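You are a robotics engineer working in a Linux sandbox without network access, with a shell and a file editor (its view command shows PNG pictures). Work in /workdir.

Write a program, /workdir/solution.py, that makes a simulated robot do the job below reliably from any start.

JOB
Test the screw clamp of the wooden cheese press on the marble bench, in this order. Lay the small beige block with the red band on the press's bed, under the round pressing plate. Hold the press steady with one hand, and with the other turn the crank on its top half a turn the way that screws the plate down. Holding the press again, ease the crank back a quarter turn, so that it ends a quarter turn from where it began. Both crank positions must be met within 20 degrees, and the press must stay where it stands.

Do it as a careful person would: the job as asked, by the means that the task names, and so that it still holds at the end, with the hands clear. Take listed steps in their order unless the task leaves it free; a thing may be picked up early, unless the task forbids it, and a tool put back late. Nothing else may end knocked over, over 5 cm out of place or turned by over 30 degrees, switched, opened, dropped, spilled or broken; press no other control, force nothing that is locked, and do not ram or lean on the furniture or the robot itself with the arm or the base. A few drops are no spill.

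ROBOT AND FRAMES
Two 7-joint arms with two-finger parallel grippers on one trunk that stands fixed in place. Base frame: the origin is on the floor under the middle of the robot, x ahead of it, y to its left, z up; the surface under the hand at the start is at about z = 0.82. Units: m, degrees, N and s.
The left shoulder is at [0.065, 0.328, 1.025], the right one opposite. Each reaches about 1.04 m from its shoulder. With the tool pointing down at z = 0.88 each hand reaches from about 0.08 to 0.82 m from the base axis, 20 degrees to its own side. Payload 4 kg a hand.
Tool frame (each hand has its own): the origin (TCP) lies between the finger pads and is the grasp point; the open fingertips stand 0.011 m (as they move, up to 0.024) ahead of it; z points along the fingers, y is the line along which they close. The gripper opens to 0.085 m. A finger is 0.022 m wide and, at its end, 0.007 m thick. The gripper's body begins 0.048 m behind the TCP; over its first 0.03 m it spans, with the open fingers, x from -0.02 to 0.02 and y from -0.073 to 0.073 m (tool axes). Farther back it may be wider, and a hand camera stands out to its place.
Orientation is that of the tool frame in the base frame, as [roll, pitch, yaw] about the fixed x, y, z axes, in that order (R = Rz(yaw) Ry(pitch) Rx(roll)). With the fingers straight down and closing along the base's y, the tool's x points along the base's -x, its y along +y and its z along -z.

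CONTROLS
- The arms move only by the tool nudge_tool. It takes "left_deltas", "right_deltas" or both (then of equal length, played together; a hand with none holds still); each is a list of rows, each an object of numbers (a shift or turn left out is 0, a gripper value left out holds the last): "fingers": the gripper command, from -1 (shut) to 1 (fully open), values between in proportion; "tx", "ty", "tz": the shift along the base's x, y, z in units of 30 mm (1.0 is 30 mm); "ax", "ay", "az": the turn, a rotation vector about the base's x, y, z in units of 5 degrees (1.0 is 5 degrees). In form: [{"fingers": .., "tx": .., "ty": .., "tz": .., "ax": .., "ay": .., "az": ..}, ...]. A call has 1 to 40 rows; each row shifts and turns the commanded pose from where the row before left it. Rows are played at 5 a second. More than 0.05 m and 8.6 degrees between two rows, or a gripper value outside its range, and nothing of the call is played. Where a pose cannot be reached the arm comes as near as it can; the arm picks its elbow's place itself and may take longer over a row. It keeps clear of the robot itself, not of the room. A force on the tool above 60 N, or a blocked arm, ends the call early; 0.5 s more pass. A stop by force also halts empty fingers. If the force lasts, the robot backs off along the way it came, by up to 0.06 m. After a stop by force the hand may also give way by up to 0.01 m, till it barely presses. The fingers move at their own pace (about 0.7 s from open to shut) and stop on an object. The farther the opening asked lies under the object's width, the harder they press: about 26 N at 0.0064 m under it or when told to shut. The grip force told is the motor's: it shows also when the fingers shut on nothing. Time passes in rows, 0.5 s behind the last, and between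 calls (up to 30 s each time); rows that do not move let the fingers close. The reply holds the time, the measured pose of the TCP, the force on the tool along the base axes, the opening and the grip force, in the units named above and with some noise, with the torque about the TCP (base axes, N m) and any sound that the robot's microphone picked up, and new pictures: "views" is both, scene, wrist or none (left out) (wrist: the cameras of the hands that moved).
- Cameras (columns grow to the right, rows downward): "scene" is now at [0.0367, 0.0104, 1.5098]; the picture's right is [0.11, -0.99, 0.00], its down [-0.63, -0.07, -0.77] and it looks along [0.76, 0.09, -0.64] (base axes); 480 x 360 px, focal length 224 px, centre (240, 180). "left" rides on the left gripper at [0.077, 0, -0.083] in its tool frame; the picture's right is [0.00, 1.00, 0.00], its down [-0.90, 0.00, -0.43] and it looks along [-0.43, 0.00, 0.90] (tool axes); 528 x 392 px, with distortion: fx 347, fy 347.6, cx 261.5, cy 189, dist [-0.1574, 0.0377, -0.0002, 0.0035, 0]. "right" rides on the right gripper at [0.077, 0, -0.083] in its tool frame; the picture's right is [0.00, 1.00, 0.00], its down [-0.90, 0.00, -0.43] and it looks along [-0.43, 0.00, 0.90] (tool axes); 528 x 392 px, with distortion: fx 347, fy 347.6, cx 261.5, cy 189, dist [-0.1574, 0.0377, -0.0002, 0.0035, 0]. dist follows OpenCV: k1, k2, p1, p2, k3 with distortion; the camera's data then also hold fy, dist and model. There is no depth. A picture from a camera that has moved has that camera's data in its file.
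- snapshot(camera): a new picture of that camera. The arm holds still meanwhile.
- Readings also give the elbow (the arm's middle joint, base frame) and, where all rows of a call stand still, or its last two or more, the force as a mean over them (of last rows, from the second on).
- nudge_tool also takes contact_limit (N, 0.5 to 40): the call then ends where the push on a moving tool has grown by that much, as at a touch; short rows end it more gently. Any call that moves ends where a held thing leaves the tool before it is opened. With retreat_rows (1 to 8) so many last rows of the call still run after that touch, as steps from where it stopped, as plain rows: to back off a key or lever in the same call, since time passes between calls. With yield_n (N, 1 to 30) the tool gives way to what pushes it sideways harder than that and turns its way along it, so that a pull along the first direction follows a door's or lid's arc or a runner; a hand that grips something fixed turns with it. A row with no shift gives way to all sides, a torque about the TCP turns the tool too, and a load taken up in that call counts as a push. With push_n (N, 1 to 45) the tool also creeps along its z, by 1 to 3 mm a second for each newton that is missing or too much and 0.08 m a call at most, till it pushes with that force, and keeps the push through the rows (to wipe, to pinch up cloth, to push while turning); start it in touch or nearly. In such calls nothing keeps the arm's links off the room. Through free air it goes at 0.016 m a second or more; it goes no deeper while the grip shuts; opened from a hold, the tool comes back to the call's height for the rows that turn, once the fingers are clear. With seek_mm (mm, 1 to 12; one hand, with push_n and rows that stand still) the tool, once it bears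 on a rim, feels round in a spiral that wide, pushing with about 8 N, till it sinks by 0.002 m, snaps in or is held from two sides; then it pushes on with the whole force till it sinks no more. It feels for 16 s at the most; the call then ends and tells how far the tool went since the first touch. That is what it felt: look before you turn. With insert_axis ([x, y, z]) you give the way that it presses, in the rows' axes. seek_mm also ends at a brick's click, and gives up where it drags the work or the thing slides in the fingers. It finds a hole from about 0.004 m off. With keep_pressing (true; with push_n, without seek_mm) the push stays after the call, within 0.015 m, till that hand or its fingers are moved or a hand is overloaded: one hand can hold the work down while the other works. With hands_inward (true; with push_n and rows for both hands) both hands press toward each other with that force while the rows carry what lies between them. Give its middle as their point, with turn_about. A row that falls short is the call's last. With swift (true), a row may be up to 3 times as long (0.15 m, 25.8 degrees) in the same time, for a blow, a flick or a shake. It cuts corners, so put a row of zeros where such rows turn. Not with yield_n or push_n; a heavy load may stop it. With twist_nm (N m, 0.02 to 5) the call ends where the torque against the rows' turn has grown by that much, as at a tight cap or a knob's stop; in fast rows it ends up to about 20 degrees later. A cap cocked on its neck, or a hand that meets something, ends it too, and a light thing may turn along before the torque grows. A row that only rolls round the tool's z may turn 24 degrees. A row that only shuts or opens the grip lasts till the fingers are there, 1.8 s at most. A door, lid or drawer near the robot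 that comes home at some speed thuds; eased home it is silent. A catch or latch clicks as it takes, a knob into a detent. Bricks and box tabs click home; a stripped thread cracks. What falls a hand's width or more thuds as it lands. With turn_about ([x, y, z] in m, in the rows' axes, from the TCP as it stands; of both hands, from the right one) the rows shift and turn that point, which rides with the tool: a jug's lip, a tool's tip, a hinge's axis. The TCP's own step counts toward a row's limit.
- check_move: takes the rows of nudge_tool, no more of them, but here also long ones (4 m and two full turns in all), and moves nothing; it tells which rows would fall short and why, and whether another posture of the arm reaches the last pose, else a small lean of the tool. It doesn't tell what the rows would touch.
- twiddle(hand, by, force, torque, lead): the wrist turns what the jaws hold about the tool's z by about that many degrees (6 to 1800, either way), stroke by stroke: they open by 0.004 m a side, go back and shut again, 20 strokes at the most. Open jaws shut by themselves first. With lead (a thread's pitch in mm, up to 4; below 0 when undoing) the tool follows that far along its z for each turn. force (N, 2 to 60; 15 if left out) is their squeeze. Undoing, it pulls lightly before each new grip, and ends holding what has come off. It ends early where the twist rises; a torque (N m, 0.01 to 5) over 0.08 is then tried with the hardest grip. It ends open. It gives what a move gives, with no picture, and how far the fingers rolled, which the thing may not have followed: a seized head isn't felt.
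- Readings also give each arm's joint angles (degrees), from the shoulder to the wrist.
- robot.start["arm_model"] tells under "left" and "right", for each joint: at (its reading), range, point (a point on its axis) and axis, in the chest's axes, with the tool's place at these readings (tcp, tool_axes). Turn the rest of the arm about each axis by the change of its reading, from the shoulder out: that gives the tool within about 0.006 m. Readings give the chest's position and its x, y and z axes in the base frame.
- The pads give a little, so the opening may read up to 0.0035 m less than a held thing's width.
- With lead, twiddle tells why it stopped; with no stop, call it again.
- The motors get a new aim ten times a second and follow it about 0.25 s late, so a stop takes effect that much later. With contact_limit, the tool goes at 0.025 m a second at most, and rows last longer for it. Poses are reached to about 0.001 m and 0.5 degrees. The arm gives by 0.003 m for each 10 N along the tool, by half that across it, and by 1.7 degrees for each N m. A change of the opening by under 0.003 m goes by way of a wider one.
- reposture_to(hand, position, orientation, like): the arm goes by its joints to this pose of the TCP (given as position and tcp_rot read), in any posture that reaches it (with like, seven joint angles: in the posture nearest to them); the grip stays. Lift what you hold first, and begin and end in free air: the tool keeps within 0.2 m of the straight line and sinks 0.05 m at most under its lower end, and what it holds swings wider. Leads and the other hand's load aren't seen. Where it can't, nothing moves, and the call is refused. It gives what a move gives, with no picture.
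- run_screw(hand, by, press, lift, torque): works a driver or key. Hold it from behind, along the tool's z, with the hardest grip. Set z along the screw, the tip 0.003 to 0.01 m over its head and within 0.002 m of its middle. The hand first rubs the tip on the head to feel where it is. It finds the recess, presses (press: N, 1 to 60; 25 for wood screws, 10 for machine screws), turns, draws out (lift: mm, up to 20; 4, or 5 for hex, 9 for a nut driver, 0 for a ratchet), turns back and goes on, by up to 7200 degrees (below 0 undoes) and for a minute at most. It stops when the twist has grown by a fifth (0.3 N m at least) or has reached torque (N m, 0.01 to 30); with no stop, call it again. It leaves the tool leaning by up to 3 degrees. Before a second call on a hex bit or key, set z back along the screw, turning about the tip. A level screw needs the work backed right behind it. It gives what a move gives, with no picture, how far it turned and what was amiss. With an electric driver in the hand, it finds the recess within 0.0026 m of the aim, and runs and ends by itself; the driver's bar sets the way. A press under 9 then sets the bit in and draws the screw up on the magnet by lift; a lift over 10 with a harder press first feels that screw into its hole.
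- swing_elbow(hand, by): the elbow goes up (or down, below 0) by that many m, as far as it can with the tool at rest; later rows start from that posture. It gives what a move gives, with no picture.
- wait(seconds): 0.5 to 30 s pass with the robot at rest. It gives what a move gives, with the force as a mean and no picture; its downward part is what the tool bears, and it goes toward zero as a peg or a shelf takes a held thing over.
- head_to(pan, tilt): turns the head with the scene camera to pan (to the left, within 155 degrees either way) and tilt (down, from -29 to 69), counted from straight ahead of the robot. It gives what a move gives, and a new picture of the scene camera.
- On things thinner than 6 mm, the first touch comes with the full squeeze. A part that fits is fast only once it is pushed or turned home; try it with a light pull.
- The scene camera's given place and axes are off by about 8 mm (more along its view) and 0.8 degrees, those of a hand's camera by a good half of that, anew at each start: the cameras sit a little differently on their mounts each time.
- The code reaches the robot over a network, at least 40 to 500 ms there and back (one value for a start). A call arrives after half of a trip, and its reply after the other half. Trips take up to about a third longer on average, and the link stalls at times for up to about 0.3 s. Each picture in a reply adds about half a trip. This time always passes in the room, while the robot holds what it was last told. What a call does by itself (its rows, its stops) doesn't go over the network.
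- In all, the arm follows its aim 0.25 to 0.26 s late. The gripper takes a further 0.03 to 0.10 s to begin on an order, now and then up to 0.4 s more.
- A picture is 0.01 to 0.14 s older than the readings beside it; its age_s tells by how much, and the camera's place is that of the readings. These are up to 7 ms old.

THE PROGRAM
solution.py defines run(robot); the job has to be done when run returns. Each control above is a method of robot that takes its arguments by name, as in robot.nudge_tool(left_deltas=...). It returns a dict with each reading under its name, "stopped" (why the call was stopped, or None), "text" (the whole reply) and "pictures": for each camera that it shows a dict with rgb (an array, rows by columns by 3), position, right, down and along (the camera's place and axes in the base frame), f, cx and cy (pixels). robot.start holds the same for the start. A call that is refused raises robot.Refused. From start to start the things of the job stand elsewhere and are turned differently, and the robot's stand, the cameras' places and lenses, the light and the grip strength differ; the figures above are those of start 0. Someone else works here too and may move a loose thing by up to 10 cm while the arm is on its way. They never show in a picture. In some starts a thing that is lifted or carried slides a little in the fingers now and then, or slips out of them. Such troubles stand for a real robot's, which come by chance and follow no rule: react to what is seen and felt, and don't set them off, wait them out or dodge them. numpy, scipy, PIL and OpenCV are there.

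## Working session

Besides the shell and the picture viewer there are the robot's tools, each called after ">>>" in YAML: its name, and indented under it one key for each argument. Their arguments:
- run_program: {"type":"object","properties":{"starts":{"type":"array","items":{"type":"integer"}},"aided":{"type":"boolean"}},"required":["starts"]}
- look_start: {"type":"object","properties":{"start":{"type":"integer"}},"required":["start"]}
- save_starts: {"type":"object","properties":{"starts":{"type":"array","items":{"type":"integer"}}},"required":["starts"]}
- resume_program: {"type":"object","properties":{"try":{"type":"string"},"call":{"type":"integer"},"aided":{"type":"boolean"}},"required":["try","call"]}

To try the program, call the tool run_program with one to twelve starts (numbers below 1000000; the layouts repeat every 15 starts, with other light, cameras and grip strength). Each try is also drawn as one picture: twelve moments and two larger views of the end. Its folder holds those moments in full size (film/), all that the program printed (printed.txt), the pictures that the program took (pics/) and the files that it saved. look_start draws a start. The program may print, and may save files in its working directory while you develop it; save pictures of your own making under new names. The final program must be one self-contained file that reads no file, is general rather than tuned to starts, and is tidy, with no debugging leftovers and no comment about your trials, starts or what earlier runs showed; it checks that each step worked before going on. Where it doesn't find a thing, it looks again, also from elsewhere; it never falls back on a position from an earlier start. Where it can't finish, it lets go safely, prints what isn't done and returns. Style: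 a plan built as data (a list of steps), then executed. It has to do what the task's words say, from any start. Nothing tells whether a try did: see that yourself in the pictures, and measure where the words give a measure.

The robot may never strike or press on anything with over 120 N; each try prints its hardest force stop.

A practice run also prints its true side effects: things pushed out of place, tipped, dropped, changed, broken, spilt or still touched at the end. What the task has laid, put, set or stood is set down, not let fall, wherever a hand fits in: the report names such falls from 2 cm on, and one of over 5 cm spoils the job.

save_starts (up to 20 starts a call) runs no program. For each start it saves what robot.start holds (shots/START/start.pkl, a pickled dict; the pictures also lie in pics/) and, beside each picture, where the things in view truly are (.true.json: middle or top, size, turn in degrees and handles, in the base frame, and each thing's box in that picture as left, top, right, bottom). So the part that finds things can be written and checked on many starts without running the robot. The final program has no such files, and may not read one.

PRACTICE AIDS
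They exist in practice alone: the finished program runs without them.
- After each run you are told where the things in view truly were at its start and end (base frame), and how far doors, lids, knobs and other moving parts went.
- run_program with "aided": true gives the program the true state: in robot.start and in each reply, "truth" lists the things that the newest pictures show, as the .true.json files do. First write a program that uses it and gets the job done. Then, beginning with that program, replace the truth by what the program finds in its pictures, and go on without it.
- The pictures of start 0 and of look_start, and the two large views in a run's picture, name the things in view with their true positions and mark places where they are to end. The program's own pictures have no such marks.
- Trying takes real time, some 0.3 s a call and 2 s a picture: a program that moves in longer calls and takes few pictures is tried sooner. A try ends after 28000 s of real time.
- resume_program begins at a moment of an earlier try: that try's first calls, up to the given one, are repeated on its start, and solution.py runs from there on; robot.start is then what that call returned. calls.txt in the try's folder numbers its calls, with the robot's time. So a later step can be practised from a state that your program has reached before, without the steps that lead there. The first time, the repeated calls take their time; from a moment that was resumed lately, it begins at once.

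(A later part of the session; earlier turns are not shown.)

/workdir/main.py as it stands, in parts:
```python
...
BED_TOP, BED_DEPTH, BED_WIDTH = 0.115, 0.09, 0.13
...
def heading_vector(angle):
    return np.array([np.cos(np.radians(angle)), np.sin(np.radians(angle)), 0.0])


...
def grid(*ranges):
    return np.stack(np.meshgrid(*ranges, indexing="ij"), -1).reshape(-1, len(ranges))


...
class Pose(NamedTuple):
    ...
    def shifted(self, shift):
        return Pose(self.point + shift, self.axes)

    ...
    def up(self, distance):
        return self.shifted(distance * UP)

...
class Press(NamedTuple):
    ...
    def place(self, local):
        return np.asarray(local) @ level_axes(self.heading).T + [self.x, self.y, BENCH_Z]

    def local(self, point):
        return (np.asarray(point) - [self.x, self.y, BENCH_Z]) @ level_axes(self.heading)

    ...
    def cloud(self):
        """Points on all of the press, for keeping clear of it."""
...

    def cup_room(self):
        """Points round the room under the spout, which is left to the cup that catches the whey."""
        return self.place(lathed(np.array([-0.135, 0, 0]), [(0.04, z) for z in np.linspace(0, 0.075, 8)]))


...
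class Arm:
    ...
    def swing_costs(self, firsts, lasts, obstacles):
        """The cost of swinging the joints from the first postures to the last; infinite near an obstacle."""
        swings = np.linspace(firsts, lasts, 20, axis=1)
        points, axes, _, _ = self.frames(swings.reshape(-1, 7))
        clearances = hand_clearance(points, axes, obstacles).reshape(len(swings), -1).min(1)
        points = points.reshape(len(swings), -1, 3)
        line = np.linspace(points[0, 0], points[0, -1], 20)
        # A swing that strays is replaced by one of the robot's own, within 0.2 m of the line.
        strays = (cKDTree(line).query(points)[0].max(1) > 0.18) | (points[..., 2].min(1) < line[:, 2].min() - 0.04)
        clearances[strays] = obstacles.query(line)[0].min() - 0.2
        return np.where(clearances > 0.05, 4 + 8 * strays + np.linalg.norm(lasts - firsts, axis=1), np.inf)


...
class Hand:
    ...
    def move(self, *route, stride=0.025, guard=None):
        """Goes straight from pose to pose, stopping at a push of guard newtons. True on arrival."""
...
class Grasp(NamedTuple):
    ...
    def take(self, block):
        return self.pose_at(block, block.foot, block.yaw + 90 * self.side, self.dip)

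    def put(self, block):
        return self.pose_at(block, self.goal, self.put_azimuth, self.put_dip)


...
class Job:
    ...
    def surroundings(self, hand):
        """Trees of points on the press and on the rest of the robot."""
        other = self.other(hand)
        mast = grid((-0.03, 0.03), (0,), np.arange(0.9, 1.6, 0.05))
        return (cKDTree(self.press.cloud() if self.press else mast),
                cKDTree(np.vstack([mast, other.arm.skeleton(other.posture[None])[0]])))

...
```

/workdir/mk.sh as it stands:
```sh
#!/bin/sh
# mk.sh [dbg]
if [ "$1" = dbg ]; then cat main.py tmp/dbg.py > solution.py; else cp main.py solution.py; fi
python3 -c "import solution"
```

```bash
cd /workdir && sed -n 800,1200p main.py; cat tmp/dbg.py; cat tmp/lg.sh
```

```text
    def overhead_poses(self, hand, foot):
        """Three poses side by side from which the camera looks down on that place of the bench."""
        back, left, _ = self.press.local(foot)
        camera = self.press.place([min(back - 0.02, -0.23), left, 0.31])
        pose = Pose.aimed(camera, bearing(hand.arm.shoulder, foot), 55)
        pose = pose.shifted(-pose.axes @ CAMERA_PLACE)
        ahead, aside = np.cross(UP, pose.axes[:, 1]), pose.axes[:, 1]
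        return [pose.shifted(shift) for shift in (0.025 * aside, -0.025 * aside, 0.04 * ahead)]

    def inspect_bed(self, hand, foot):
        """The block, as seen around that place of the bed, or None."""
        if not any(self.enter(hand, [pose]) for pose in self.bed_view_poses(hand, foot)):
            return None
        view = hand.look()
        self.measure_press(view, self.press, 0)
        return find_block(view, self.press)

    def inspect_bench(self, hand, foot):
        """The block, as seen around that place of the bench, or None. Notes what stands near it."""
        poses = self.overhead_poses(hand, foot)
        if not self.enter(hand, poses):
            return None
        views = [hand.look()]
        block = find_block(views[0], self.press)
        if block and block.is_near(foot):
            views += [hand.look() for pose in poses[1:] if hand.move(pose)]
            block = find_block(views[-1], self.press) or block
            if len(views) == len(poses):
                self.clutter = standing_things(views, block)
        return block

    def block_leads(self, last_place):
        """Places at which to look for the block, the likeliest first."""
        if last_place is not None:
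            yield last_place
        self.clear_hands()
        for view in self.scene_views():
            yield from spot_blocks(view, self.press)[:1]
            self.clear_hands()
        yield self.press.place([0, 0, BED_TOP])
        for left in (0, -0.22, 0.22, -0.44, 0.44):
            yield self.press.place([-0.21, left, 0])

    def handiest(self, foot):
        """The hand for which that place is at the most comfortable distance."""
        return min(self.hands, key=lambda hand: abs(np.linalg.norm((foot - hand.arm.shoulder)[:2]) - 0.64))

    def locate_block(self, hand, last_place):
        """Gives the block, seen from close by, and the hand that sees it."""
        for foot in self.block_leads(last_place):
            hand = hand if foot is last_place else self.handiest(foot)
            self.rest(self.other(hand))
            for _ in range(TRIES):
                block = (self.inspect_bed if Block(foot).on_bed else self.inspect_bench)(hand, foot)
                if block is None:
                    break
                if block.is_near(foot):
                    return hand, block
                foot = block.foot
        raise Unfinished("the block is not in sight")

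    # Moving the block

    def block_moves(self, block):
        """Gives dips for taking and for putting the block, the goal, and a cost.

        A steep grasp clears the things on the bench but not the plate, so the block is first
        landed on the bed's front and taken again with a flat hand. One that stands on edge is
        tipped over on the way.
        """
        if block.on_bed and block.lies_flat:
            yield UNDER_PLATE_DIP, UNDER_PLATE_DIP, self.press.place([0, 0, BED_TOP]), 0
            return
        for side in (1, -1):
            landing = self.press.place([LANDING[0], LANDING[1] * side, BED_TOP])
            detour = 6 * np.linalg.norm(landing - block.foot)
            dip, tipping = (52, 0) if block.lies_flat else (78, 55)
            for change in (0, 10, -10):
                yield dip + change, dip + change - tipping, landing, detour + 0.03 * abs(change)

    def grasps(self, block, hand_in_use):
        """The ways in which either hand can take the block, those that keep clearest of all things first."""
        press = cKDTree(self.press.cloud())
        things = cKDTree(np.vstack([self.press.cloud(), self.press.cup_room(), self.clutter]))
        # Smooth things show only in part, so they may reach higher than they were seen to.
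        doubtful = cKDTree(np.vstack([self.clutter + rise * UP for rise in (0, 0.03, 0.06)]))
        ranked = []
        for hand, side, (dip, put_dip, goal, cost), slant in itertools.product(
                self.hands, range(4) if block.lies_flat else (1, 3), self.block_moves(block), (20, 35)):
            grasp = Grasp(hand, side, dip, self.press.heading - slant * hand.side, put_dip, goal)
            take = grasp.take(block)
            points = np.array([take.point, take.back(0.03).point, take.back(0.06).point,
                               take.up(0.008 if block.on_bed else 0.03).point])
            from_press, from_things, from_doubtful = (
                hand_clearance(points, take.axes, tree, grasp.opening(block), not block.on_bed).min()
                for tree in (press, things, doubtful))
            awkward = abs(wrapped(block.yaw + 90 * side - bearing(hand.arm.shoulder, block.foot)))
            if from_press > 0 and awkward < 110:
                failures = sum(np.linalg.norm(take.point - pose.point) < 0.02
                               and np.linalg.norm(take.turn_to(pose)) < 0.1 for pose in self.failed_grasps)
                cost += (awkward / 40 + 0.3 * (side % 2) + slant / 20 + 1.5 * (hand is not hand_in_use)
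                         + 250 * max(0.02 - from_things, 0) + 50 * max(0.05 - from_doubtful, 0) + 3 * failures)
                ranked.append((cost, grasp))
        return [grasp for _, grasp in sorted(ranked, key=lambda pair: pair[0])]

    def carry_route(self, block, grasp):
        """From the grasp to just above the goal; from the bench it leads round the cup at the spout."""
        take, put = grasp.take(block), grasp.put(block)
        if block.on_bed:
            lift = 0.008 if block.lies_flat else 0.02
            return [take.up(lift), put.up(lift)]
        over = put.up(0.025)
        side = np.sign(self.press.local(grasp.goal)[1])
        gate = self.press.place([-0.22, 0.11 * side, over.point[2] - BENCH_Z])
        return [take.up(gate[2] - take.point[2]), Pose(gate, put.axes), over]

    def approach_block(self, block, hand_in_use):
        """Brings an open hand to the block. Gives the grasp that it is ready for."""
        for grasp in self.grasps(block, hand_in_use):
            hand, before, put = grasp.hand, grasp.take(block).back(0.09), grasp.put(block)
            self.rest(self.other(hand))
            if self.enter(hand, [before if block.on_bed else before.up(0.09), before, grasp.take(block),
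                                 *self.carry_route(block, grasp), put, put.back(0.06)]):
                hand.set_fingers(grasp.opening(block))
                return grasp
        raise Unfinished("the block lies where neither hand can take it")

    def take_block(self, block, grasp):
        """Closes the hand on the block, if it still lies as planned. Gives the block as last seen."""
        hand = grasp.hand
        for distance in (0.09, 0.035, 0):
            if not hand.move(grasp.take(block).back(distance), guard=4):
                break
            if distance:
                seen = find_block(hand.look(), self.press, [block.size])
                if seen is None:
                    break
                seen = seen._replace(yaw=block.yaw + wrapped(seen.yaw - block.yaw, 180))
                if np.linalg.norm(seen.foot - block.foot) > 0.015 or abs(seen.yaw - block.yaw) > 15:
                    return seen
                block = seen
            elif hand.close_on(grasp.width(block), 0.012):
                hand.holding = "block"
                return block
        self.failed_grasps.append(grasp.take(block))
        return block

    def set_down(self, hand, depth):
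        """Lowers the hand by at most depth until what it holds bears on something, and opens it."""
        hand.move(hand.pose.up(-depth), stride=0.002, guard=3)
        hand.set_fingers(hand.reading("gripper_width") + 0.022)
        hand.holding = None

    def carry_block(self, block, grasp):
        """Takes the held block to the grasp's goal. Gives the place where it should now be."""
        hand, width = grasp.hand, grasp.width(block)
        *free, over = self.carry_route(block, grasp)
        arrived = hand.move(*free) and hand.grips(width) and hand.move(over, guard=6)
        if not hand.grips(width):
            print("The block slipped out of the fingers.")
            hand.holding = None
            below = hand.pose.point * [1, 1, 0] + BENCH_Z * UP
            return below + BED_TOP * UP * self.press.is_over_bed(below)
        if arrived:
            self.set_down(hand, over.point[2] - grasp.put(block).point[2] + 0.015)
            return grasp.goal
        hand.move(free[0], grasp.take(block).up(0.01), guard=8)
        self.set_down(hand, 0.02)
        self.failed_grasps.append(grasp.take(block))
        return block.foot

    def lay_block(self):
        hand = place = None
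        for _ in range(4 * TRIES):
            hand, block = self.locate_block(hand, place)
            off_centre = np.linalg.norm(self.press.local(block.foot)[:2])
            if block.on_bed and block.lies_flat and off_centre < BLOCK_TOLERANCE:
                print(f"Seen: the block lies {1000 * off_centre:.0f} mm from the middle of the bed.")
                return
            grasp = self.approach_block(block, hand)
            hand, block = grasp.hand, self.take_block(block, grasp)
            place = self.carry_block(block, grasp) if hand.holding else block.foot
            if hand.reading("gripper_width") < grasp.width(block) + 0.01:
                hand.set_fingers(grasp.opening(block))
            hand.move(hand.pose.back(0.06), guard=8)
            if not Block(place).on_bed:
                hand.move(hand.pose.up(max(BENCH_Z + 0.18 - hand.pose.point[2], 0)))
        raise Unfinished("the block could not be brought under the plate")

    # Holding the press and turning its crank

    def post_pose(self, slant):
        side = self.holder.side
        post = self.press.place([0, POST_OFFSET * side, POST_GRIP_HEIGHT])
        return Pose.aimed(post, self.press.heading - slant * side, 15).back(0.003)

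    def hold_press(self):
        hand = self.holder
        for _ in range(TRIES):
            slant = next((s for s in (30, 15, 45) if self.enter(
                hand, [self.post_pose(s).back(0.17), self.post_pose(s)])), None)
            if slant is not None and self.measure_press(hand.look(), self.press, 0)[0]:
                hand.set_fingers(0.065)
                if hand.move(self.post_pose(slant), guard=3) and hand.close_on(POST_DIAMETER, 0.012):
                    hand.holding = "press"
                    return
                self.let_go(hand)
            self.survey_press(hand)
        raise Unfinished("the press could not be held")

    def knob_pose(self, angle, slant):
        """The hand swings along with the crank, so that the knob turns less in the fingers."""
        offset = self.press._replace(crank=angle).knob_offset()
        azimuth = self.press.heading - slant * self.cranker.side - 15 * offset[1] / CRANK_RADIUS
        return Pose.aimed(self.press.place(offset + KNOB_GRIP_HEIGHT * UP), azimuth, 15)

    def crank_arc(self, target, slant):
        """From the knob to a little past the target, since the knob rolls back along the pads."""
        travel = 1.02 * (target - self.press.crank)
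        return [self.knob_pose(self.press.crank + angle, slant)
                for angle in np.linspace(0, travel, 2 + int(abs(travel) / 5))]

    def face_crank(self, turned):
        """Brings the hand before the knob, ready to turn it, and measures the crank. Gives the hand's slant."""
        hand = self.cranker
        for _ in range(TRIES):
            for slant in (25, 12, 38, 0):
                arc = self.crank_arc((self.press_at_first or self.press).crank + turned, slant)
                if self.enter(hand, [arc[0].back(0.17), *arc, arc[-1].back(0.17)]):
                    before = self.press
                    if (all(self.measure_press(hand.look(), before))
                            and abs(self.press.crank - before.crank) < 25):
                        return slant
                    break
            self.survey_press(hand)
        raise Unfinished("the crank could not be seen or reached")

    def turn_crank(self, turned):
        """Turns the crank until it stands that far, clockwise, from where it began."""
        hand = self.cranker
        for tries_left in range(TRIES, -1, -1):
            slant = self.face_crank(turned)
            self.press_at_first = self.press_at_first or self.press
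            target = self.press_at_first.crank + turned
            report = f"the crank stands {self.press.crank - self.press_at_first.crank:.0f} degrees from where it began"
            if abs(self.press.crank - target) < CRANK_TOLERANCE:
                print(f"Seen: {report}.")
                return
            if not tries_left:
                raise Unfinished(report)
            if not self.holder.grips(POST_DIAMETER):
                self.let_go(self.holder)
                self.hold_press()
            arc = self.crank_arc(target, slant)
            hand.set_fingers(0.065)
            if hand.move(arc[0], guard=3) and hand.close_on(KNOB_DIAMETER, 0.004):
                hand.holding = "crank"
                hand.move(*arc[1:], guard=25)
                reached = -90 - bearing((0, 0), self.press.local(hand.pose.point))
                middle = (self.press.crank + target) / 2
                self.press = self.press._replace(crank=middle + wrapped(reached - middle))
            self.let_go(hand)

    def let_go(self, hand):
        """Gives up what the hand holds, a block by setting it down, and backs away."""
        if hand.holding == "block":
            self.set_down(hand, hand.pose.point[2] - BENCH_Z)
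        hand.set_fingers(0.065, 0.065)
        hand.holding = None
        if not hand.move(hand.pose.back(0.05), guard=8):
            raise Unfinished(f"the {hand.name} hand is caught")
        hand.move(hand.pose.back(0.1))

    def release_press(self):
        self.let_go(self.holder)

    def check_plate_sank(self):
        """The holding hand, just drawn back, looks at the plate from its side."""
        hand = self.holder
        for _ in range(TRIES):
            seen, _ = self.measure_press(hand.look(), self.press, 0)
            sunk = self.press.plate_drop - self.press_at_first.plate_drop
            if seen and sunk > 0.002:
                print(f"Seen: the plate has sunk by {1000 * sunk:.0f} mm.")
                return
            hand.move(hand.pose.back(0.02))
        raise Unfinished("the plate was not seen to sink")

    def check_press_stayed(self):
        shift = self.press.distance_to(self.press_at_first)
        if shift > PRESS_TOLERANCE:
            raise Unfinished(f"the press has shifted by {1000 * shift:.0f} mm")

    def clear_hands(self):
        for hand in (self.holder, self.cranker):
            self.rest(hand)

    def give_up(self):
        """Lets go of everything, the press last."""
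        for hand in sorted(self.hands, key=lambda hand: hand.holding == "press"):
            if hand.holding:
                try:
                    self.let_go(hand)
                except (Unfinished, self.link.robot.Refused) as trouble:
                    print(f"While letting go: {trouble}.")


class Step(NamedTuple):
    name: str
    action: callable
    arguments: tuple = ()


PLAN = [
    Step("find the press", Job.find_press),
    Step("lay the block under the plate", Job.lay_block),
    Step("draw the hands back", Job.clear_hands),
    Step("hold the press", Job.hold_press),
    Step("turn the crank half a turn down", Job.turn_crank, (180,)),
    Step("let go of the press", Job.release_press),
    Step("see that the plate sank", Job.check_plate_sank),
    Step("hold the press again", Job.hold_press),
    Step("ease the crank back a quarter turn", Job.turn_crank, (90,)),
    Step("let go of the press again", Job.release_press),
    Step("take the hands clear", Job.clear_hands),
    Step("see that the press stayed in its place", Job.check_press_stayed),
]


def run(robot):
    job = Job(robot)
    for index, step in enumerate(PLAN):
        try:
            step.action(job, *step.arguments)
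        except (Unfinished, robot.Refused) as trouble:
            job.give_up()
            print(f"Stopped: {trouble}. Not done: {'; '.join(step.name for step in PLAN[index:])}.")
            return
        print(f"Done: {step.name}.")


# ---- development harness
import time as _time
np.set_printoptions(precision=3, suppress=True, linewidth=200)
_depth = [0]
import builtins as _b
_log = []
def print(*a):
    s = ' '.join(map(str, a))
    if not _log: _log.append(open('log.txt', 'w'))
    _log[0].write(s + '\n'); _log[0].flush()
    if s.startswith(('Seen', 'Stopped', 'The ', 'While')): _b.print(s)
_link = [None]
def _fmt(v):
    if isinstance(v, Hand): return v.name
    if isinstance(v, Press): return 'Press(%.4f,%.4f,h%.1f,c%.1f,d%.4f)' % tuple(v)
    if isinstance(v, Block): return 'Block(%s,%.1f,%s)' % (v.foot, v.yaw, v.size[2])
    if isinstance(v, Grasp): return 'Grasp(%s,s%d,dip%d,az%.0f,pd%d,%s)' % (v.hand.name, *v[1:])
    if isinstance(v, Pose):
        z = v.axes[:, 2]
        return 'Pose(%s,az%.0f,dip%.0f)' % (v.point, np.degrees(np.arctan2(z[1], z[0])), np.degrees(-np.arcsin(np.clip(z[2], -1, 1))))
    if isinstance(v, View): return 'view'
    if isinstance(v, np.ndarray): return str(v) if v.size < 8 else 'arr%s' % (v.shape,)
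    if isinstance(v, (list, tuple)): return '[' + ','.join(_fmt(x) for x in v[:3]) + ('..%d' % len(v) if len(v) > 3 else '') + ']'
    if isinstance(v, cKDTree): return ''
    return str(v)
def _wrap(f, name, quiet=False):
    def g(*a, **k):
        t = _time.process_time()
        args = ' '.join(_fmt(x) for x in a if not isinstance(x, Job))
        if not quiet: print('  ' * _depth[0] + '> ' + name, args)
        _depth[0] += 1
        try: r = f(*a, **k)
        finally: _depth[0] -= 1
        print('  ' * _depth[0] + '< ' + name, args if quiet else '', '=>', _fmt(r), '(%.1fs)' % (_time.process_time() - t), _fmt(a[0].press) if name == 'measure_press' else '')
        return r
    return g
for _n in 'enter locate_block approach_block take_block carry_block face_crank survey_press let_go'.split():
    setattr(Job, _n, _wrap(getattr(Job, _n), _n))
for _n in 'measure_press grasps'.split():
    setattr(Job, _n, _wrap(getattr(Job, _n), _n, True))
for _n in 'find_block spot_press spot_blocks standing_things mount_error_from_fingers'.split():
    globals()[_n] = _wrap(globals()[_n], _n, True)
_call = Link.call
_count = [0]
def _c(self, control, **a):
    _count[0] += 1
    try: r = _call(self, control, **a)
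    except self.robot.Refused as e:
        print('  ' * _depth[0] + '#%d REFUSED %s %s' % (_count[0], control, e)); raise
    h = a.get('hand') or ('left' if 'left_deltas' in a else 'right' if 'right_deltas' in a else None)
    s = '#%d %s' % (_count[0], control)
    if h:
        s += ' %s n=%d t=%.0f p=%s F=%s w=%.4f/%.0f q=%s' % (h, len(a.get(h + '_deltas', [])), r['clock'], np.array(r[h + '_position']), np.round(r[h + '_contact_force'], 1), r[h + '_gripper_width'], r[h + '_finger_force'], np.round(r[h + '_joint angles']).astype(int))
    else: s += ' %s' % a
    if r.get('stopped'): s += ' STOPPED ' + str(r['stopped'])
    for t in r.get('truth') or []:
        if t['name'] == 'guava paste block': s += ' T %s %.0f' % (t['centre'], t['yaw'])
    print('  ' * _depth[0] + s)
    return r
Link.call = _c
#!/bin/sh
sed -E 's/ q=\[[^]]*\]//; s/view Press\([^)]*\)//; s/nudge_tool //; s/ \([0-9.]+s\)//; s/  +/ /g; s/STOPPED stopped in/STOP/' "$1" | cut -c1-${2:-170}
```

View /workdir/start0/pics/000_scene.png

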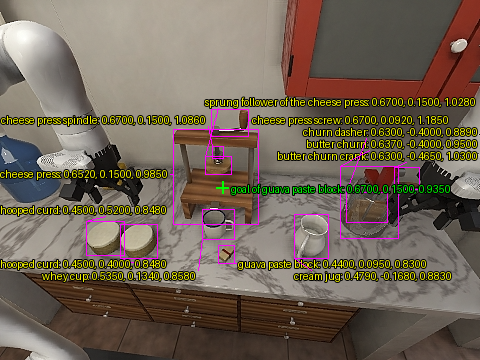

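```bash
cd /workdir && cat tmp/sim.py; cat tmp/batch.sh; ls runs | tail -30
```

```text
"""Kinematic stand-in for the robot with true perception, to stress the planner."""
import sys,pickle,json,time,io,contextlib;sys.path.insert(0,'.')
import main as M
from main import *
np.set_printoptions(precision=3,suppress=True,linewidth=200)
def cyl(c,r,z0,z1,fill=False):
    zs=np.linspace(z0,z1,2+int((z1-z0)/.01));p=[(r,z) for z in zs]+([(q,z1) for q in np.arange(0.005,r,.01)] if fill else [])
    return lathed(np.array([c[0],c[1],0]),p)
def boxpts(x0,x1,y0,y1,z0,z1,d=.02):
    g=grid(*[np.linspace(a,b,2+int((b-a)/d)) for a,b in((x0,x1),(y0,y1),(z0,z1))])
    return g[(np.isclose(g,[x0,y0,z0])|np.isclose(g,[x1,y1,z1])).any(1)]
class Fake:
    class Refused(Exception): pass
    def __init__(s,st,rng,perturb,slips,postures=None,newP=None):
        s.start=dict(pickle.load(open(f'shots/{st}/start.pkl','rb')));s.rng=rng
        T=json.load(open(f'shots/{st}/pics/000_scene.true.json'))['things'];g=lambda n:[t for t in T if t['name']==n][0]
        P=np.array(g('cheese press')['centre'][:2])+[.018,0];s.P=P;s.press=Press(P[0],P[1],0.);B=g('guava paste block')
        s.block=Block(np.array([*B['centre'][:2],.82]),B['yaw'])
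        if newP is not None:
            d=np.array(newP[:2])-P;P=P+d;s.P=P;s.press=Press(P[0],P[1],newP[2]);s.block=Block(s.press.place([rng.uniform(-.31,-.21),rng.uniform(-.18,.1),0]),rng.uniform(0,180))
        if postures is not None:
            o=pickle.load(open(f'shots/{postures}/start.pkl','rb'))
            for k in o:
                if k!='pictures': s.start[k]=o[k]
        s.obj={'cup':np.vstack([cyl(P+[-.135,0],.039,.82,.895),cyl(P+[-.135,-.055],.005,.84,.885),cyl(P+[-.135,-.067],.005,.84,.885)]),
          'jug':np.vstack([cyl(P+[-.17,-.33],.05,.82,.945),cyl(P+[-.25,-.284],.007,.85,.93),cyl(P+[-.23,-.295],.007,.85,.93)]),
          'curd':np.vstack([cyl(P+[-.22,.25],.052,.82,.876,1),cyl(P+[-.22,.37],.052,.82,.876,1)]),
          'churn':boxpts(P[0]-.12,P[0]+.05,P[1]-.63,P[1]-.47,.82,1.08),'cabinet':boxpts(P[0]-.08,P[0]+.2,P[1]-.9,P[1]-.19,1.3,1.8,.03),
          'lantern':boxpts(P[0]-.05,P[0]+.1,P[1]+.36,P[1]+.48,.82,1.06),'bottle':boxpts(P[0]-.15,P[0]+.02,P[1]+.62,P[1]+.8,.82,1.12)}
        s.trees={k:cKDTree(v) for k,v in s.obj.items()};s.low=cKDTree(np.vstack([s.obj[k] for k in('cup','jug','curd')]+[s.press.cloud()]))
        s.arm={h:Arm(s.start['arm_model'][h],np.array(s.start['chest position']),np.array(s.start['chest axes'])) for h in('left','right')}
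        s.q={h:np.radians(s.start[h+'_joint angles']) for h in s.arm};s.w={h:.085 for h in s.arm};s.f={h:0 for h in s.arm}
        s.held=None;s.perturb=perturb;s.slips=slips;s.worst={};s.calls=0;s.swings=0;s.wild=0;s.note=[];s.knob=None
    def pose(s,h):
        p,a,_,_=s.arm[h].frames(s.q[h][None]);return Pose(p[0],a[0])
    def reply(s,stopped=None):
        r={'stopped':stopped,'clock':0,'pictures':{'scene':None}};s.calls+=1
        for h in s.arm:
            p=s.pose(h);r.update({h+'_position':p.point,h+'_tcp_rot':Rotation.from_matrix(p.axes).as_euler('xyz',degrees=True),h+'_joint angles':np.degrees(s.q[h]),h+'_gripper_width':s.w[h],h+'_finger_force':s.f[h],h+'_contact_force':np.zeros(3)})
        return r
    def rec(s,k,v):
        if v<s.worst.get(k,(9,))[0]: s.worst[k]=(round(float(v),3),s.calls+1)
    def audit(s,h,Q,press=False):
        p,a,_,_=s.arm[h].frames(Q);sk=s.arm[h].skeleton(Q)[:,[0,1,2,3,6,7,8,9]].reshape(-1,3)
        for k,t in s.trees.items(): s.rec(k,min(hand_clearance(p,a,t,s.w[h]).min(),t.query(sk,distance_upper_bound=.3)[0].min()-.05))
        t=cKDTree(s.press.cloud()[:-150]);s.rec('press',min(hand_clearance(p,a,t,s.w[h],press).min(),t.query(sk)[0].min()-.05))
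        o='left' if h=='right' else 'right';s.rec('arm',cKDTree(s.arm[o].skeleton(s.q[o][None])[0]).query(np.vstack([sk,p]))[0].min()-.1)
        s.rec('bench',sk[:,2].min()-.05-.82)
    def free_spot(s,centre,rmin,rmax,gap):
        for _ in range(500):
            b=Block(centre*[1,1,0]+[0,0,.82]+s.rng.uniform(rmin,rmax)*heading_vector(s.rng.uniform(0,360)),s.rng.uniform(0,180))
            pts=np.vstack([b.corners(),b.foot]);
            if s.low.query(pts)[0].min()>gap and b.foot[0]>s.P[0]-.34 and not s.press.is_over_bed(b.foot) and min(np.linalg.norm(b.foot[:2]-s.P-c) for c in([-.135,0],[-.17,-.33],[-.22,.25]))>.06: return b
    def nudge_tool(s,left_deltas=None,right_deltas=None,contact_limit=None):
        h='left' if left_deltas else 'right';rows=left_deltas or right_deltas;cmd=s.pose(h);Q=[];stop=None
        for r in rows:
            d=np.array([r.get(k,0) for k in('tx','ty','tz')])*.03;w=np.radians([r.get(k,0)*5 for k in('ax','ay','az')])
            if np.linalg.norm(d)>.05 or np.linalg.norm(w)>np.radians(8.6): raise s.Refused('row')
            cmd=Pose(cmd.point+d,Rotation.from_rotvec(w).as_matrix()@cmd.axes)
            q,e=s.arm[h].solve(s.q[h][None],cmd,4);s.q[h]=q[0];Q.append(q[0]);p=s.pose(h)
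            if e[0]>.004: s.note.append(f'short#{s.calls+1}')
            if 'fingers' in r:
                want=(r['fingers']+1)/2*.085;s.w[h]=want;s.f[h]=0;b=s.block
                if s.held and s.held[0]==h and want>s.held[3]:
                    z=b.foot[2];s.block=b._replace(foot=b.foot*[1,1,0]+(.935 if s.press.is_over_bed(b.foot) else .82)*UP,size=BLOCK_RESTS[0] if abs(s.held[4]-p.axes[2,2])>.3 else b.size);s.held=None
                if s.knob==h and want>.029: s.knob=None
                loc=(b.foot+b.size[2]/2*UP-p.point)@p.axes
                wd=np.ptp(b.corners()@p.axes[:,1])
                if np.linalg.norm(loc)<.03 and want<wd-.002:
                    s.w[h]=wd-.002;s.f[h]=25;s.held=(h,(b.foot-p.point)@p.axes,b.yaw-bearing((0,0),p.axes[:,1]),wd,p.axes[2,2]);s.lift0=p.point[2]
                elif np.linalg.norm(abs(s.press.local(p.point))-[0,.1165,.19])<.01 and want<.02: s.w[h]=.02;s.f[h]=25
                elif np.linalg.norm(s.press.local(p.point)-s.press.knob_offset()-[0,0,.388])<.01 and want<.027: s.w[h]=.027;s.f[h]=10;s.knob=h
            if s.knob==h:
                c=wrapped(-90-bearing((0,0),s.press.local(p.point))-90)+90;s.press=s.press._replace(crank=c,plate_drop=c/30000)
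            if s.held and s.held[0]==h:
                f=p.point+p.axes@s.held[1];s.block=s.block._replace(foot=f,yaw=s.held[2]+bearing((0,0),p.axes[:,1]))
                if contact_limit and d[2]<0 and f[2]<(.935 if s.press.is_over_bed(f) else .82): stop='touch';break
                if s.slips and f[2]>.9 and s.rng.random()<.1:
                    s.slips-=1;s.held=None;s.f[h]=0;s.w[h]-=.01;stop='left the tool'
                    s.block=s.block._replace(foot=f*[1,1,0]+.935*UP) if s.press.is_over_bed(f) else (s.free_spot(f,0,.02,.004) or s.free_spot(f,0,.08,.004))._replace(size=BLOCK_RESTS[int(s.rng.random()<.2)]);break
            if s.perturb and not s.held and np.linalg.norm(p.point-s.block.foot)<.08:
                s.perturb=False;s.block=s.free_spot(s.block.foot,.03,.1,.015)
        s.audit(h,np.array(Q));return s.reply(stop)
    def reposture_to(s,hand,position,orientation,like):
        pose=Pose(np.array(position),Rotation.from_euler('xyz',orientation,degrees=True).as_matrix());q,e=s.arm[hand].solve(np.radians(like)[None],pose,10)
        Q=np.linspace(s.q[hand],q[0],30);p=s.arm[hand].frames(Q)[0];line=np.linspace(p[0],p[-1],30);s.swings+=1
        if cKDTree(line).query(p)[0].max()<.2 and p[:,2].min()>line[:,2].min()-.05: s.audit(hand,Q,True)
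        else:
            s.wild+=1
            for k,v in s.obj.items():
                v=v[v[:,2]>line[:,2].min()-.05-.04]
                if len(v): s.rec('wild_'+k,cKDTree(v).query(line)[0].min()-.2)
        s.q[hand]=q[0];return s.reply()
    def snapshot(s,camera): return s.reply()
    def head_to(s,pan,tilt): return s.reply()
def install(R):
    class V:
        def __init__(s,*a): s.hand=None
    M.View=V
    def look(h):
        v=V();v.hand=h.name;v.pose=h.pose;h.link.call('snapshot',camera=h.name);return v
    M.Hand.look=look
    def sees(v,p):
        if v.hand is None: return True
        l=(p-v.pose.point)@v.pose.axes-CAMERA_PLACE;z=l@[-.43,0,.9];return z>0 and abs(l[1]/z)<.7 and abs(l@[-.9,0,-.43]/z)<.5
    M.spot_press=lambda v:R.press
    M.fit_press=lambda v,g,r=None:(R.press,sees(v,R.press.place(R.press.knob_offset()+.39*UP)))
    M.spot_crank=lambda v,p,a:R.press.crank
    M.find_block=lambda v,p,sizes=None:R.block if sees(v,R.block.foot) else None
    M.spot_blocks=lambda v,p:[R.block.foot+R.rng.normal(0,.008,3)*[1,1,0]]
    def st(views,b):
        p=np.vstack([R.obj['curd'],R.obj['jug'][R.obj['jug'][:,2]<.89]]);return p[np.linalg.norm((p-b.foot)[:,:2],axis=1)<.2]
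    M.standing_things=st
def one(seed,verbose=False):
    rng=np.random.default_rng(seed);st=seed%15
    R=Fake(st,rng,rng.random()<.6,int(rng.choice([0,0,1,3])),int(rng.integers(20)),(rng.uniform(.62,.95),rng.uniform(-.15,.25),rng.uniform(-8,8)) if seed>=1000 else None);install(R);out=io.StringIO();t=time.time()
    if rng.random()<.5: R.block=R.block._replace(yaw=rng.uniform(0,180))
    if verbose:
        exec(open('tmp/dbg.py').read().replace("open('log.txt', 'w')","open('tmp/simlog.txt','w')"),M.__dict__)
    with contextlib.redirect_stdout(out): M.run(R)
    L=out.getvalue().strip().split('\n');bad={k:v for k,v in R.worst.items() if v[0]<{'press':0,'cup':.003,'jug':.01,'curd':.003,'wild_churn':0,'wild_cabinet':0,'wild_lantern':0}.get(k,.04)}
    print(seed,'L%d'%st if seed<1000 else str(np.array(R.press[:3]).round(2).tolist()).replace(' ',''),'OK' if L[-1].startswith('Done') else L[-1][:70],f'calls {R.calls} sw {R.swings}/{R.wild} {time.time()-t:.0f}s',bad or '',R.note[:3] or '','' if L[-1].startswith('Done') else (R.press.local(R.block.foot),round(R.block.yaw),R.block.size[2]),flush=True)
if __name__=='__main__':
    if sys.argv[1]=='v': one(int(sys.argv[2]),True)
    else:
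        for k in range(*map(int,sys.argv[1:])): one(k)
#!/bin/bash
export OMP_NUM_THREADS=1 OPENBLAS_NUM_THREADS=1
timeout 570 python3 tmp/sim.py $1 $2 2 > tmp/a.txt 2>&1 & timeout 570 python3 tmp/sim.py $(($1+1)) $2 2 > tmp/b.txt 2>&1; wait
cat tmp/a.txt tmp/b.txt | sort -n > tmp/all.txt; echo "ran $(wc -l < tmp/all.txt), plain OK $(grep -cE 'OK calls [0-9]+ sw [0-9/]+ [0-9]+s *$' tmp/all.txt)"; grep -vE 'OK calls [0-9]+ sw [0-9/]+ [0-9]+s *$' tmp/all.txt
002_start7
003_start7
004_start0
005_start0
006_start1
006_start5
007_start0
008_start3
008_start5
008_start7
008_start9
009_start1
009_start2
009_start4
009_start7
010_start10
010_start11
010_start12
010_start13
010_start14
010_start6
010_start8
```

```bash
cd /workdir && cp main.py tmp/main_v3.py && python3 - <<'E'
s=open('main.py').read()
s=s.replace('''    def cup_room(self):
''','''    def outskirts(self):
        """Points that bound the work room: under the wall cupboard, and over tall things along the bench."""
        depth = np.arange(-0.08, 0.2, 0.03)
        return self.place(np.vstack([
            grid(depth, np.arange(-0.19, -0.9, -0.03), np.arange(0.48, 0.8, 0.04)),
            *(grid(depth - 0.04, side * np.arange(0.44, 0.8, 0.03), (0.2, 0.27)) for side in (1, -1))]))

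    def cup_room(self):
''')
s=s.replace('''        """Trees of points on the press and on the rest of the robot."""''','''        """Trees of points on the press with its outskirts, and on the rest of the robot."""''')
s=s.replace('''        return (cKDTree(self.press.cloud() if self.press else mast),''','''        return (cKDTree(np.vstack([self.press.cloud(), self.press.outskirts()]) if self.press else mast),''')
s=s.replace('''        clearances[strays] = obstacles.query(line)[0].min() - 0.2
''','''        high = obstacles.data[obstacles.data[:, 2] > line[:, 2].min() - 0.12]
        clearances[strays] = cKDTree(line).query(high)[0].min(initial=1) - 0.2
''')
open('main.py','w').write(s)
E
tmp/batch.sh 100 150
```

```text
ran 50, plain OK 43
108 L3 Stopped: the block lies where neither hand can take it. Not done: lay  calls 49 sw 3/0 8s   (array([-0.1  , -0.076,  0.   ]), 165, 0.032)
112 L7 OK calls 156 sw 8/0 31s {'cup': (-0.013, 72)}  
127 L7 Stopped: the block lies where neither hand can take it. Not done: lay  calls 44 sw 3/0 8s   (array([-0.098, -0.086,  0.   ]), 29, 0.02)
128 L8 Stopped: the block lies where neither hand can take it. Not done: lay  calls 30 sw 1/0 4s   (array([-0.096, -0.075,  0.   ]), 179, 0.02)
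139 L4 OK calls 152 sw 13/0 25s {'press': (-0.001, 90)}  
143 L8 Stopped: the block lies where neither hand can take it. Not done: lay  calls 44 sw 2/0 5s   (array([-0.094, -0.083,  0.   ]), 54, 0.02)
144 L9 OK calls 84 sw 7/0 15s {'press': (-0.001, 21)}  
```

```bash
cd /workdir && for s in 127 128 143; do python3 tmp/sim.py v $s; tail -22 tmp/simlog.txt | grep -v '^ *#' | cut -c1-220; done
```

```text
127 L7 Stopped: the block lies where neither hand can take it. Not done: lay  calls 44 sw 3/0 6s   (array([-0.098, -0.086,  0.   ]), 29, 0.02)
The block slipped out of the fingers.
< carry_block  => [0.811 0.023 0.82 ] (0.1s) 
> locate_block right [0.811 0.023 0.82 ]
  > enter right [Pose([ 0.686 -0.007  1.018],az25,dip55),Pose([0.665 0.039 1.018],az25,dip55),Pose([0.712 0.033 1.018],az25,dip55)]
  < enter  => True (0.5s) 
  < find_block view Press(0.9200,0.1000,h0.0,c0.0,d0.0000) => Block([0.822 0.014 0.82 ],29.0,0.02) (0.0s) 
  < find_block view Press(0.9200,0.1000,h0.0,c0.0,d0.0000) => Block([0.822 0.014 0.82 ],29.0,0.02) (0.0s) 
  < standing_things [view,view,view] Block([0.822 0.014 0.82 ],29.0,0.02) => [] (0.0s) 
< locate_block  => [right,Block([0.822 0.014 0.82 ],29.0,0.02)] (0.5s) 
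> approach_block Block([0.822 0.014 0.82 ],29.0,0.02) right
  < grasps Block([0.822 0.014 0.82 ],29.0,0.02) right => [] (0.1s) 
Stopped: the block lies where neither hand can take it. Not done: lay the block under the plate; draw the hands back; hold the press; turn the crank half a turn down; let go of the press; see that the plate sank; hold th
128 L8 Stopped: the block lies where neither hand can take it. Not done: lay  calls 30 sw 1/0 4s   (array([-0.096, -0.075,  0.   ]), 179, 0.02)
The block slipped out of the fingers.
< carry_block  => [ 0.661 -0.024  0.82 ] (0.1s) 
> locate_block left [ 0.661 -0.024  0.82 ]
  > enter left [Pose([ 0.514 -0.038  1.018],az-30,dip55),Pose([0.539 0.005 1.018],az-30,dip55),Pose([ 0.561 -0.036  1.018],az-30,dip55)]
  < enter  => True (0.6s) 
  < find_block view Press(0.7700,0.0500,h0.0,c0.0,d0.0000) => Block([ 0.674 -0.025  0.82 ],178.7,0.02) (0.0s) 
  < find_block view Press(0.7700,0.0500,h0.0,c0.0,d0.0000) => Block([ 0.674 -0.025  0.82 ],178.7,0.02) (0.0s) 
  < standing_things [view,view,view] Block([ 0.674 -0.025  0.82 ],178.7,0.02) => [] (0.0s) 
< locate_block  => [left,Block([ 0.674 -0.025  0.82 ],178.7,0.02)] (0.6s) 
> approach_block Block([ 0.674 -0.025  0.82 ],178.7,0.02) left
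  < grasps Block([ 0.674 -0.025  0.82 ],178.7,0.02) left => [] (0.1s) 
Stopped: the block lies where neither hand can take it. Not done: lay the block under the plate; draw the hands back; hold the press; turn the crank half a turn down; let go of the press; see that the plate sank; hold th
143 L8 Stopped: the block lies where neither hand can take it. Not done: lay  calls 44 sw 2/0 7s   (array([-0.094, -0.083,  0.   ]), 54, 0.02)
The block slipped out of the fingers.
< carry_block  => [ 0.661 -0.024  0.82 ] (0.1s) 
> locate_block left [ 0.661 -0.024  0.82 ]
  > enter left [Pose([ 0.514 -0.038  1.018],az-31,dip55),Pose([0.539 0.005 1.018],az-31,dip55),Pose([ 0.561 -0.036  1.018],az-31,dip55)]
  < enter  => True (0.5s) 
  < find_block view Press(0.7700,0.0500,h0.0,c0.0,d0.0000) => Block([ 0.676 -0.033  0.82 ],54.5,0.02) (0.0s) 
  < find_block view Press(0.7700,0.0500,h0.0,c0.0,d0.0000) => Block([ 0.676 -0.033  0.82 ],54.5,0.02) (0.0s) 
  < standing_things [view,view,view] Block([ 0.676 -0.033  0.82 ],54.5,0.02) => [] (0.0s) 
< locate_block  => [left,Block([ 0.676 -0.033  0.82 ],54.5,0.02)] (0.5s) 
> approach_block Block([ 0.676 -0.033  0.82 ],54.5,0.02) left
  < grasps Block([ 0.676 -0.033  0.82 ],54.5,0.02) left => [] (0.1s) 
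Stopped: the block lies where neither hand can take it. Not done: lay the block under the plate; draw the hands back; hold the press; turn the crank half a turn down; let go of the press; see that the plate sank; hold th
```

```bash
cd /workdir && python3 - <<'E'
s=open('main.py').read()
s=s.replace('''            for change in (0, 10, -10):
''','''            for change in (0, 10, -10, -16):
''')
s=s.replace('''    def grasps(self, block, hand_in_use):
''','''    def raised(self, block, grasp):
        """The grasp with the block just off the ground and, if it lay under the bed's edge, drawn out."""
        back, left, _ = self.press.local(block.foot)
        under = 0 if block.on_bed or abs(left) > BED_WIDTH + 0.04 else max(back + BED_DEPTH + 0.05, 0)
        return grasp.take(block).up(0.008).shifted(-under * heading_vector(self.press.heading))

    def grasps(self, block, hand_in_use):
''')
s=s.replace('''                               take.up(0.008 if block.on_bed else 0.03).point])
''','''                               self.raised(block, grasp).up(0 if block.on_bed else 0.02).point])
''')
s=s.replace('''        take, put = grasp.take(block), grasp.put(block)
        if block.on_bed:
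            lift = 0.008 if block.lies_flat else 0.02
            return [take.up(lift), put.up(lift)]
''','''        raised, put = self.raised(block, grasp), grasp.put(block)
        if block.on_bed:
            return [raised, put.up(0.008)] if block.lies_flat else [raised.up(0.012), put.up(0.02)]
''')
s=s.replace('''        return [take.up(gate[2] - take.point[2]), Pose(gate, put.axes), over]
''','''        return [raised, raised.up(gate[2] - raised.point[2]), Pose(gate, put.axes), over]
''')
s=s.replace('''        hand.move(free[0], grasp.take(block).up(0.01), guard=8)
''','''        hand.move(*free[::-1], grasp.take(block).up(0.01), guard=8)
''')
open('main.py','w').write(s)
E
for s in 108 127 128 143 112 144; do python3 tmp/sim.py $s $((s+1)); done
```

```text
108 L3 Stopped: the block lies where neither hand can take it. Not done: lay  calls 49 sw 3/0 7s   (array([-0.1  , -0.076,  0.   ]), 165, 0.032)
127 L7 Stopped: the block lies where neither hand can take it. Not done: lay  calls 44 sw 3/0 5s   (array([-0.098, -0.086,  0.   ]), 29, 0.02)
128 L8 Stopped: the block lies where neither hand can take it. Not done: lay  calls 30 sw 1/0 4s   (array([-0.096, -0.075,  0.   ]), 179, 0.02)
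143 L8 OK calls 116 sw 9/0 15s {'cup': (-0.02, 51)}  
112 L7 OK calls 158 sw 10/0 27s {'cup': (-0.013, 72)}  
144 L9 OK calls 84 sw 7/0 20s {'press': (-0.001, 21)}  
```

```bash
cd /workdir && ./mk.sh dbg
```

```text
(no output)
```

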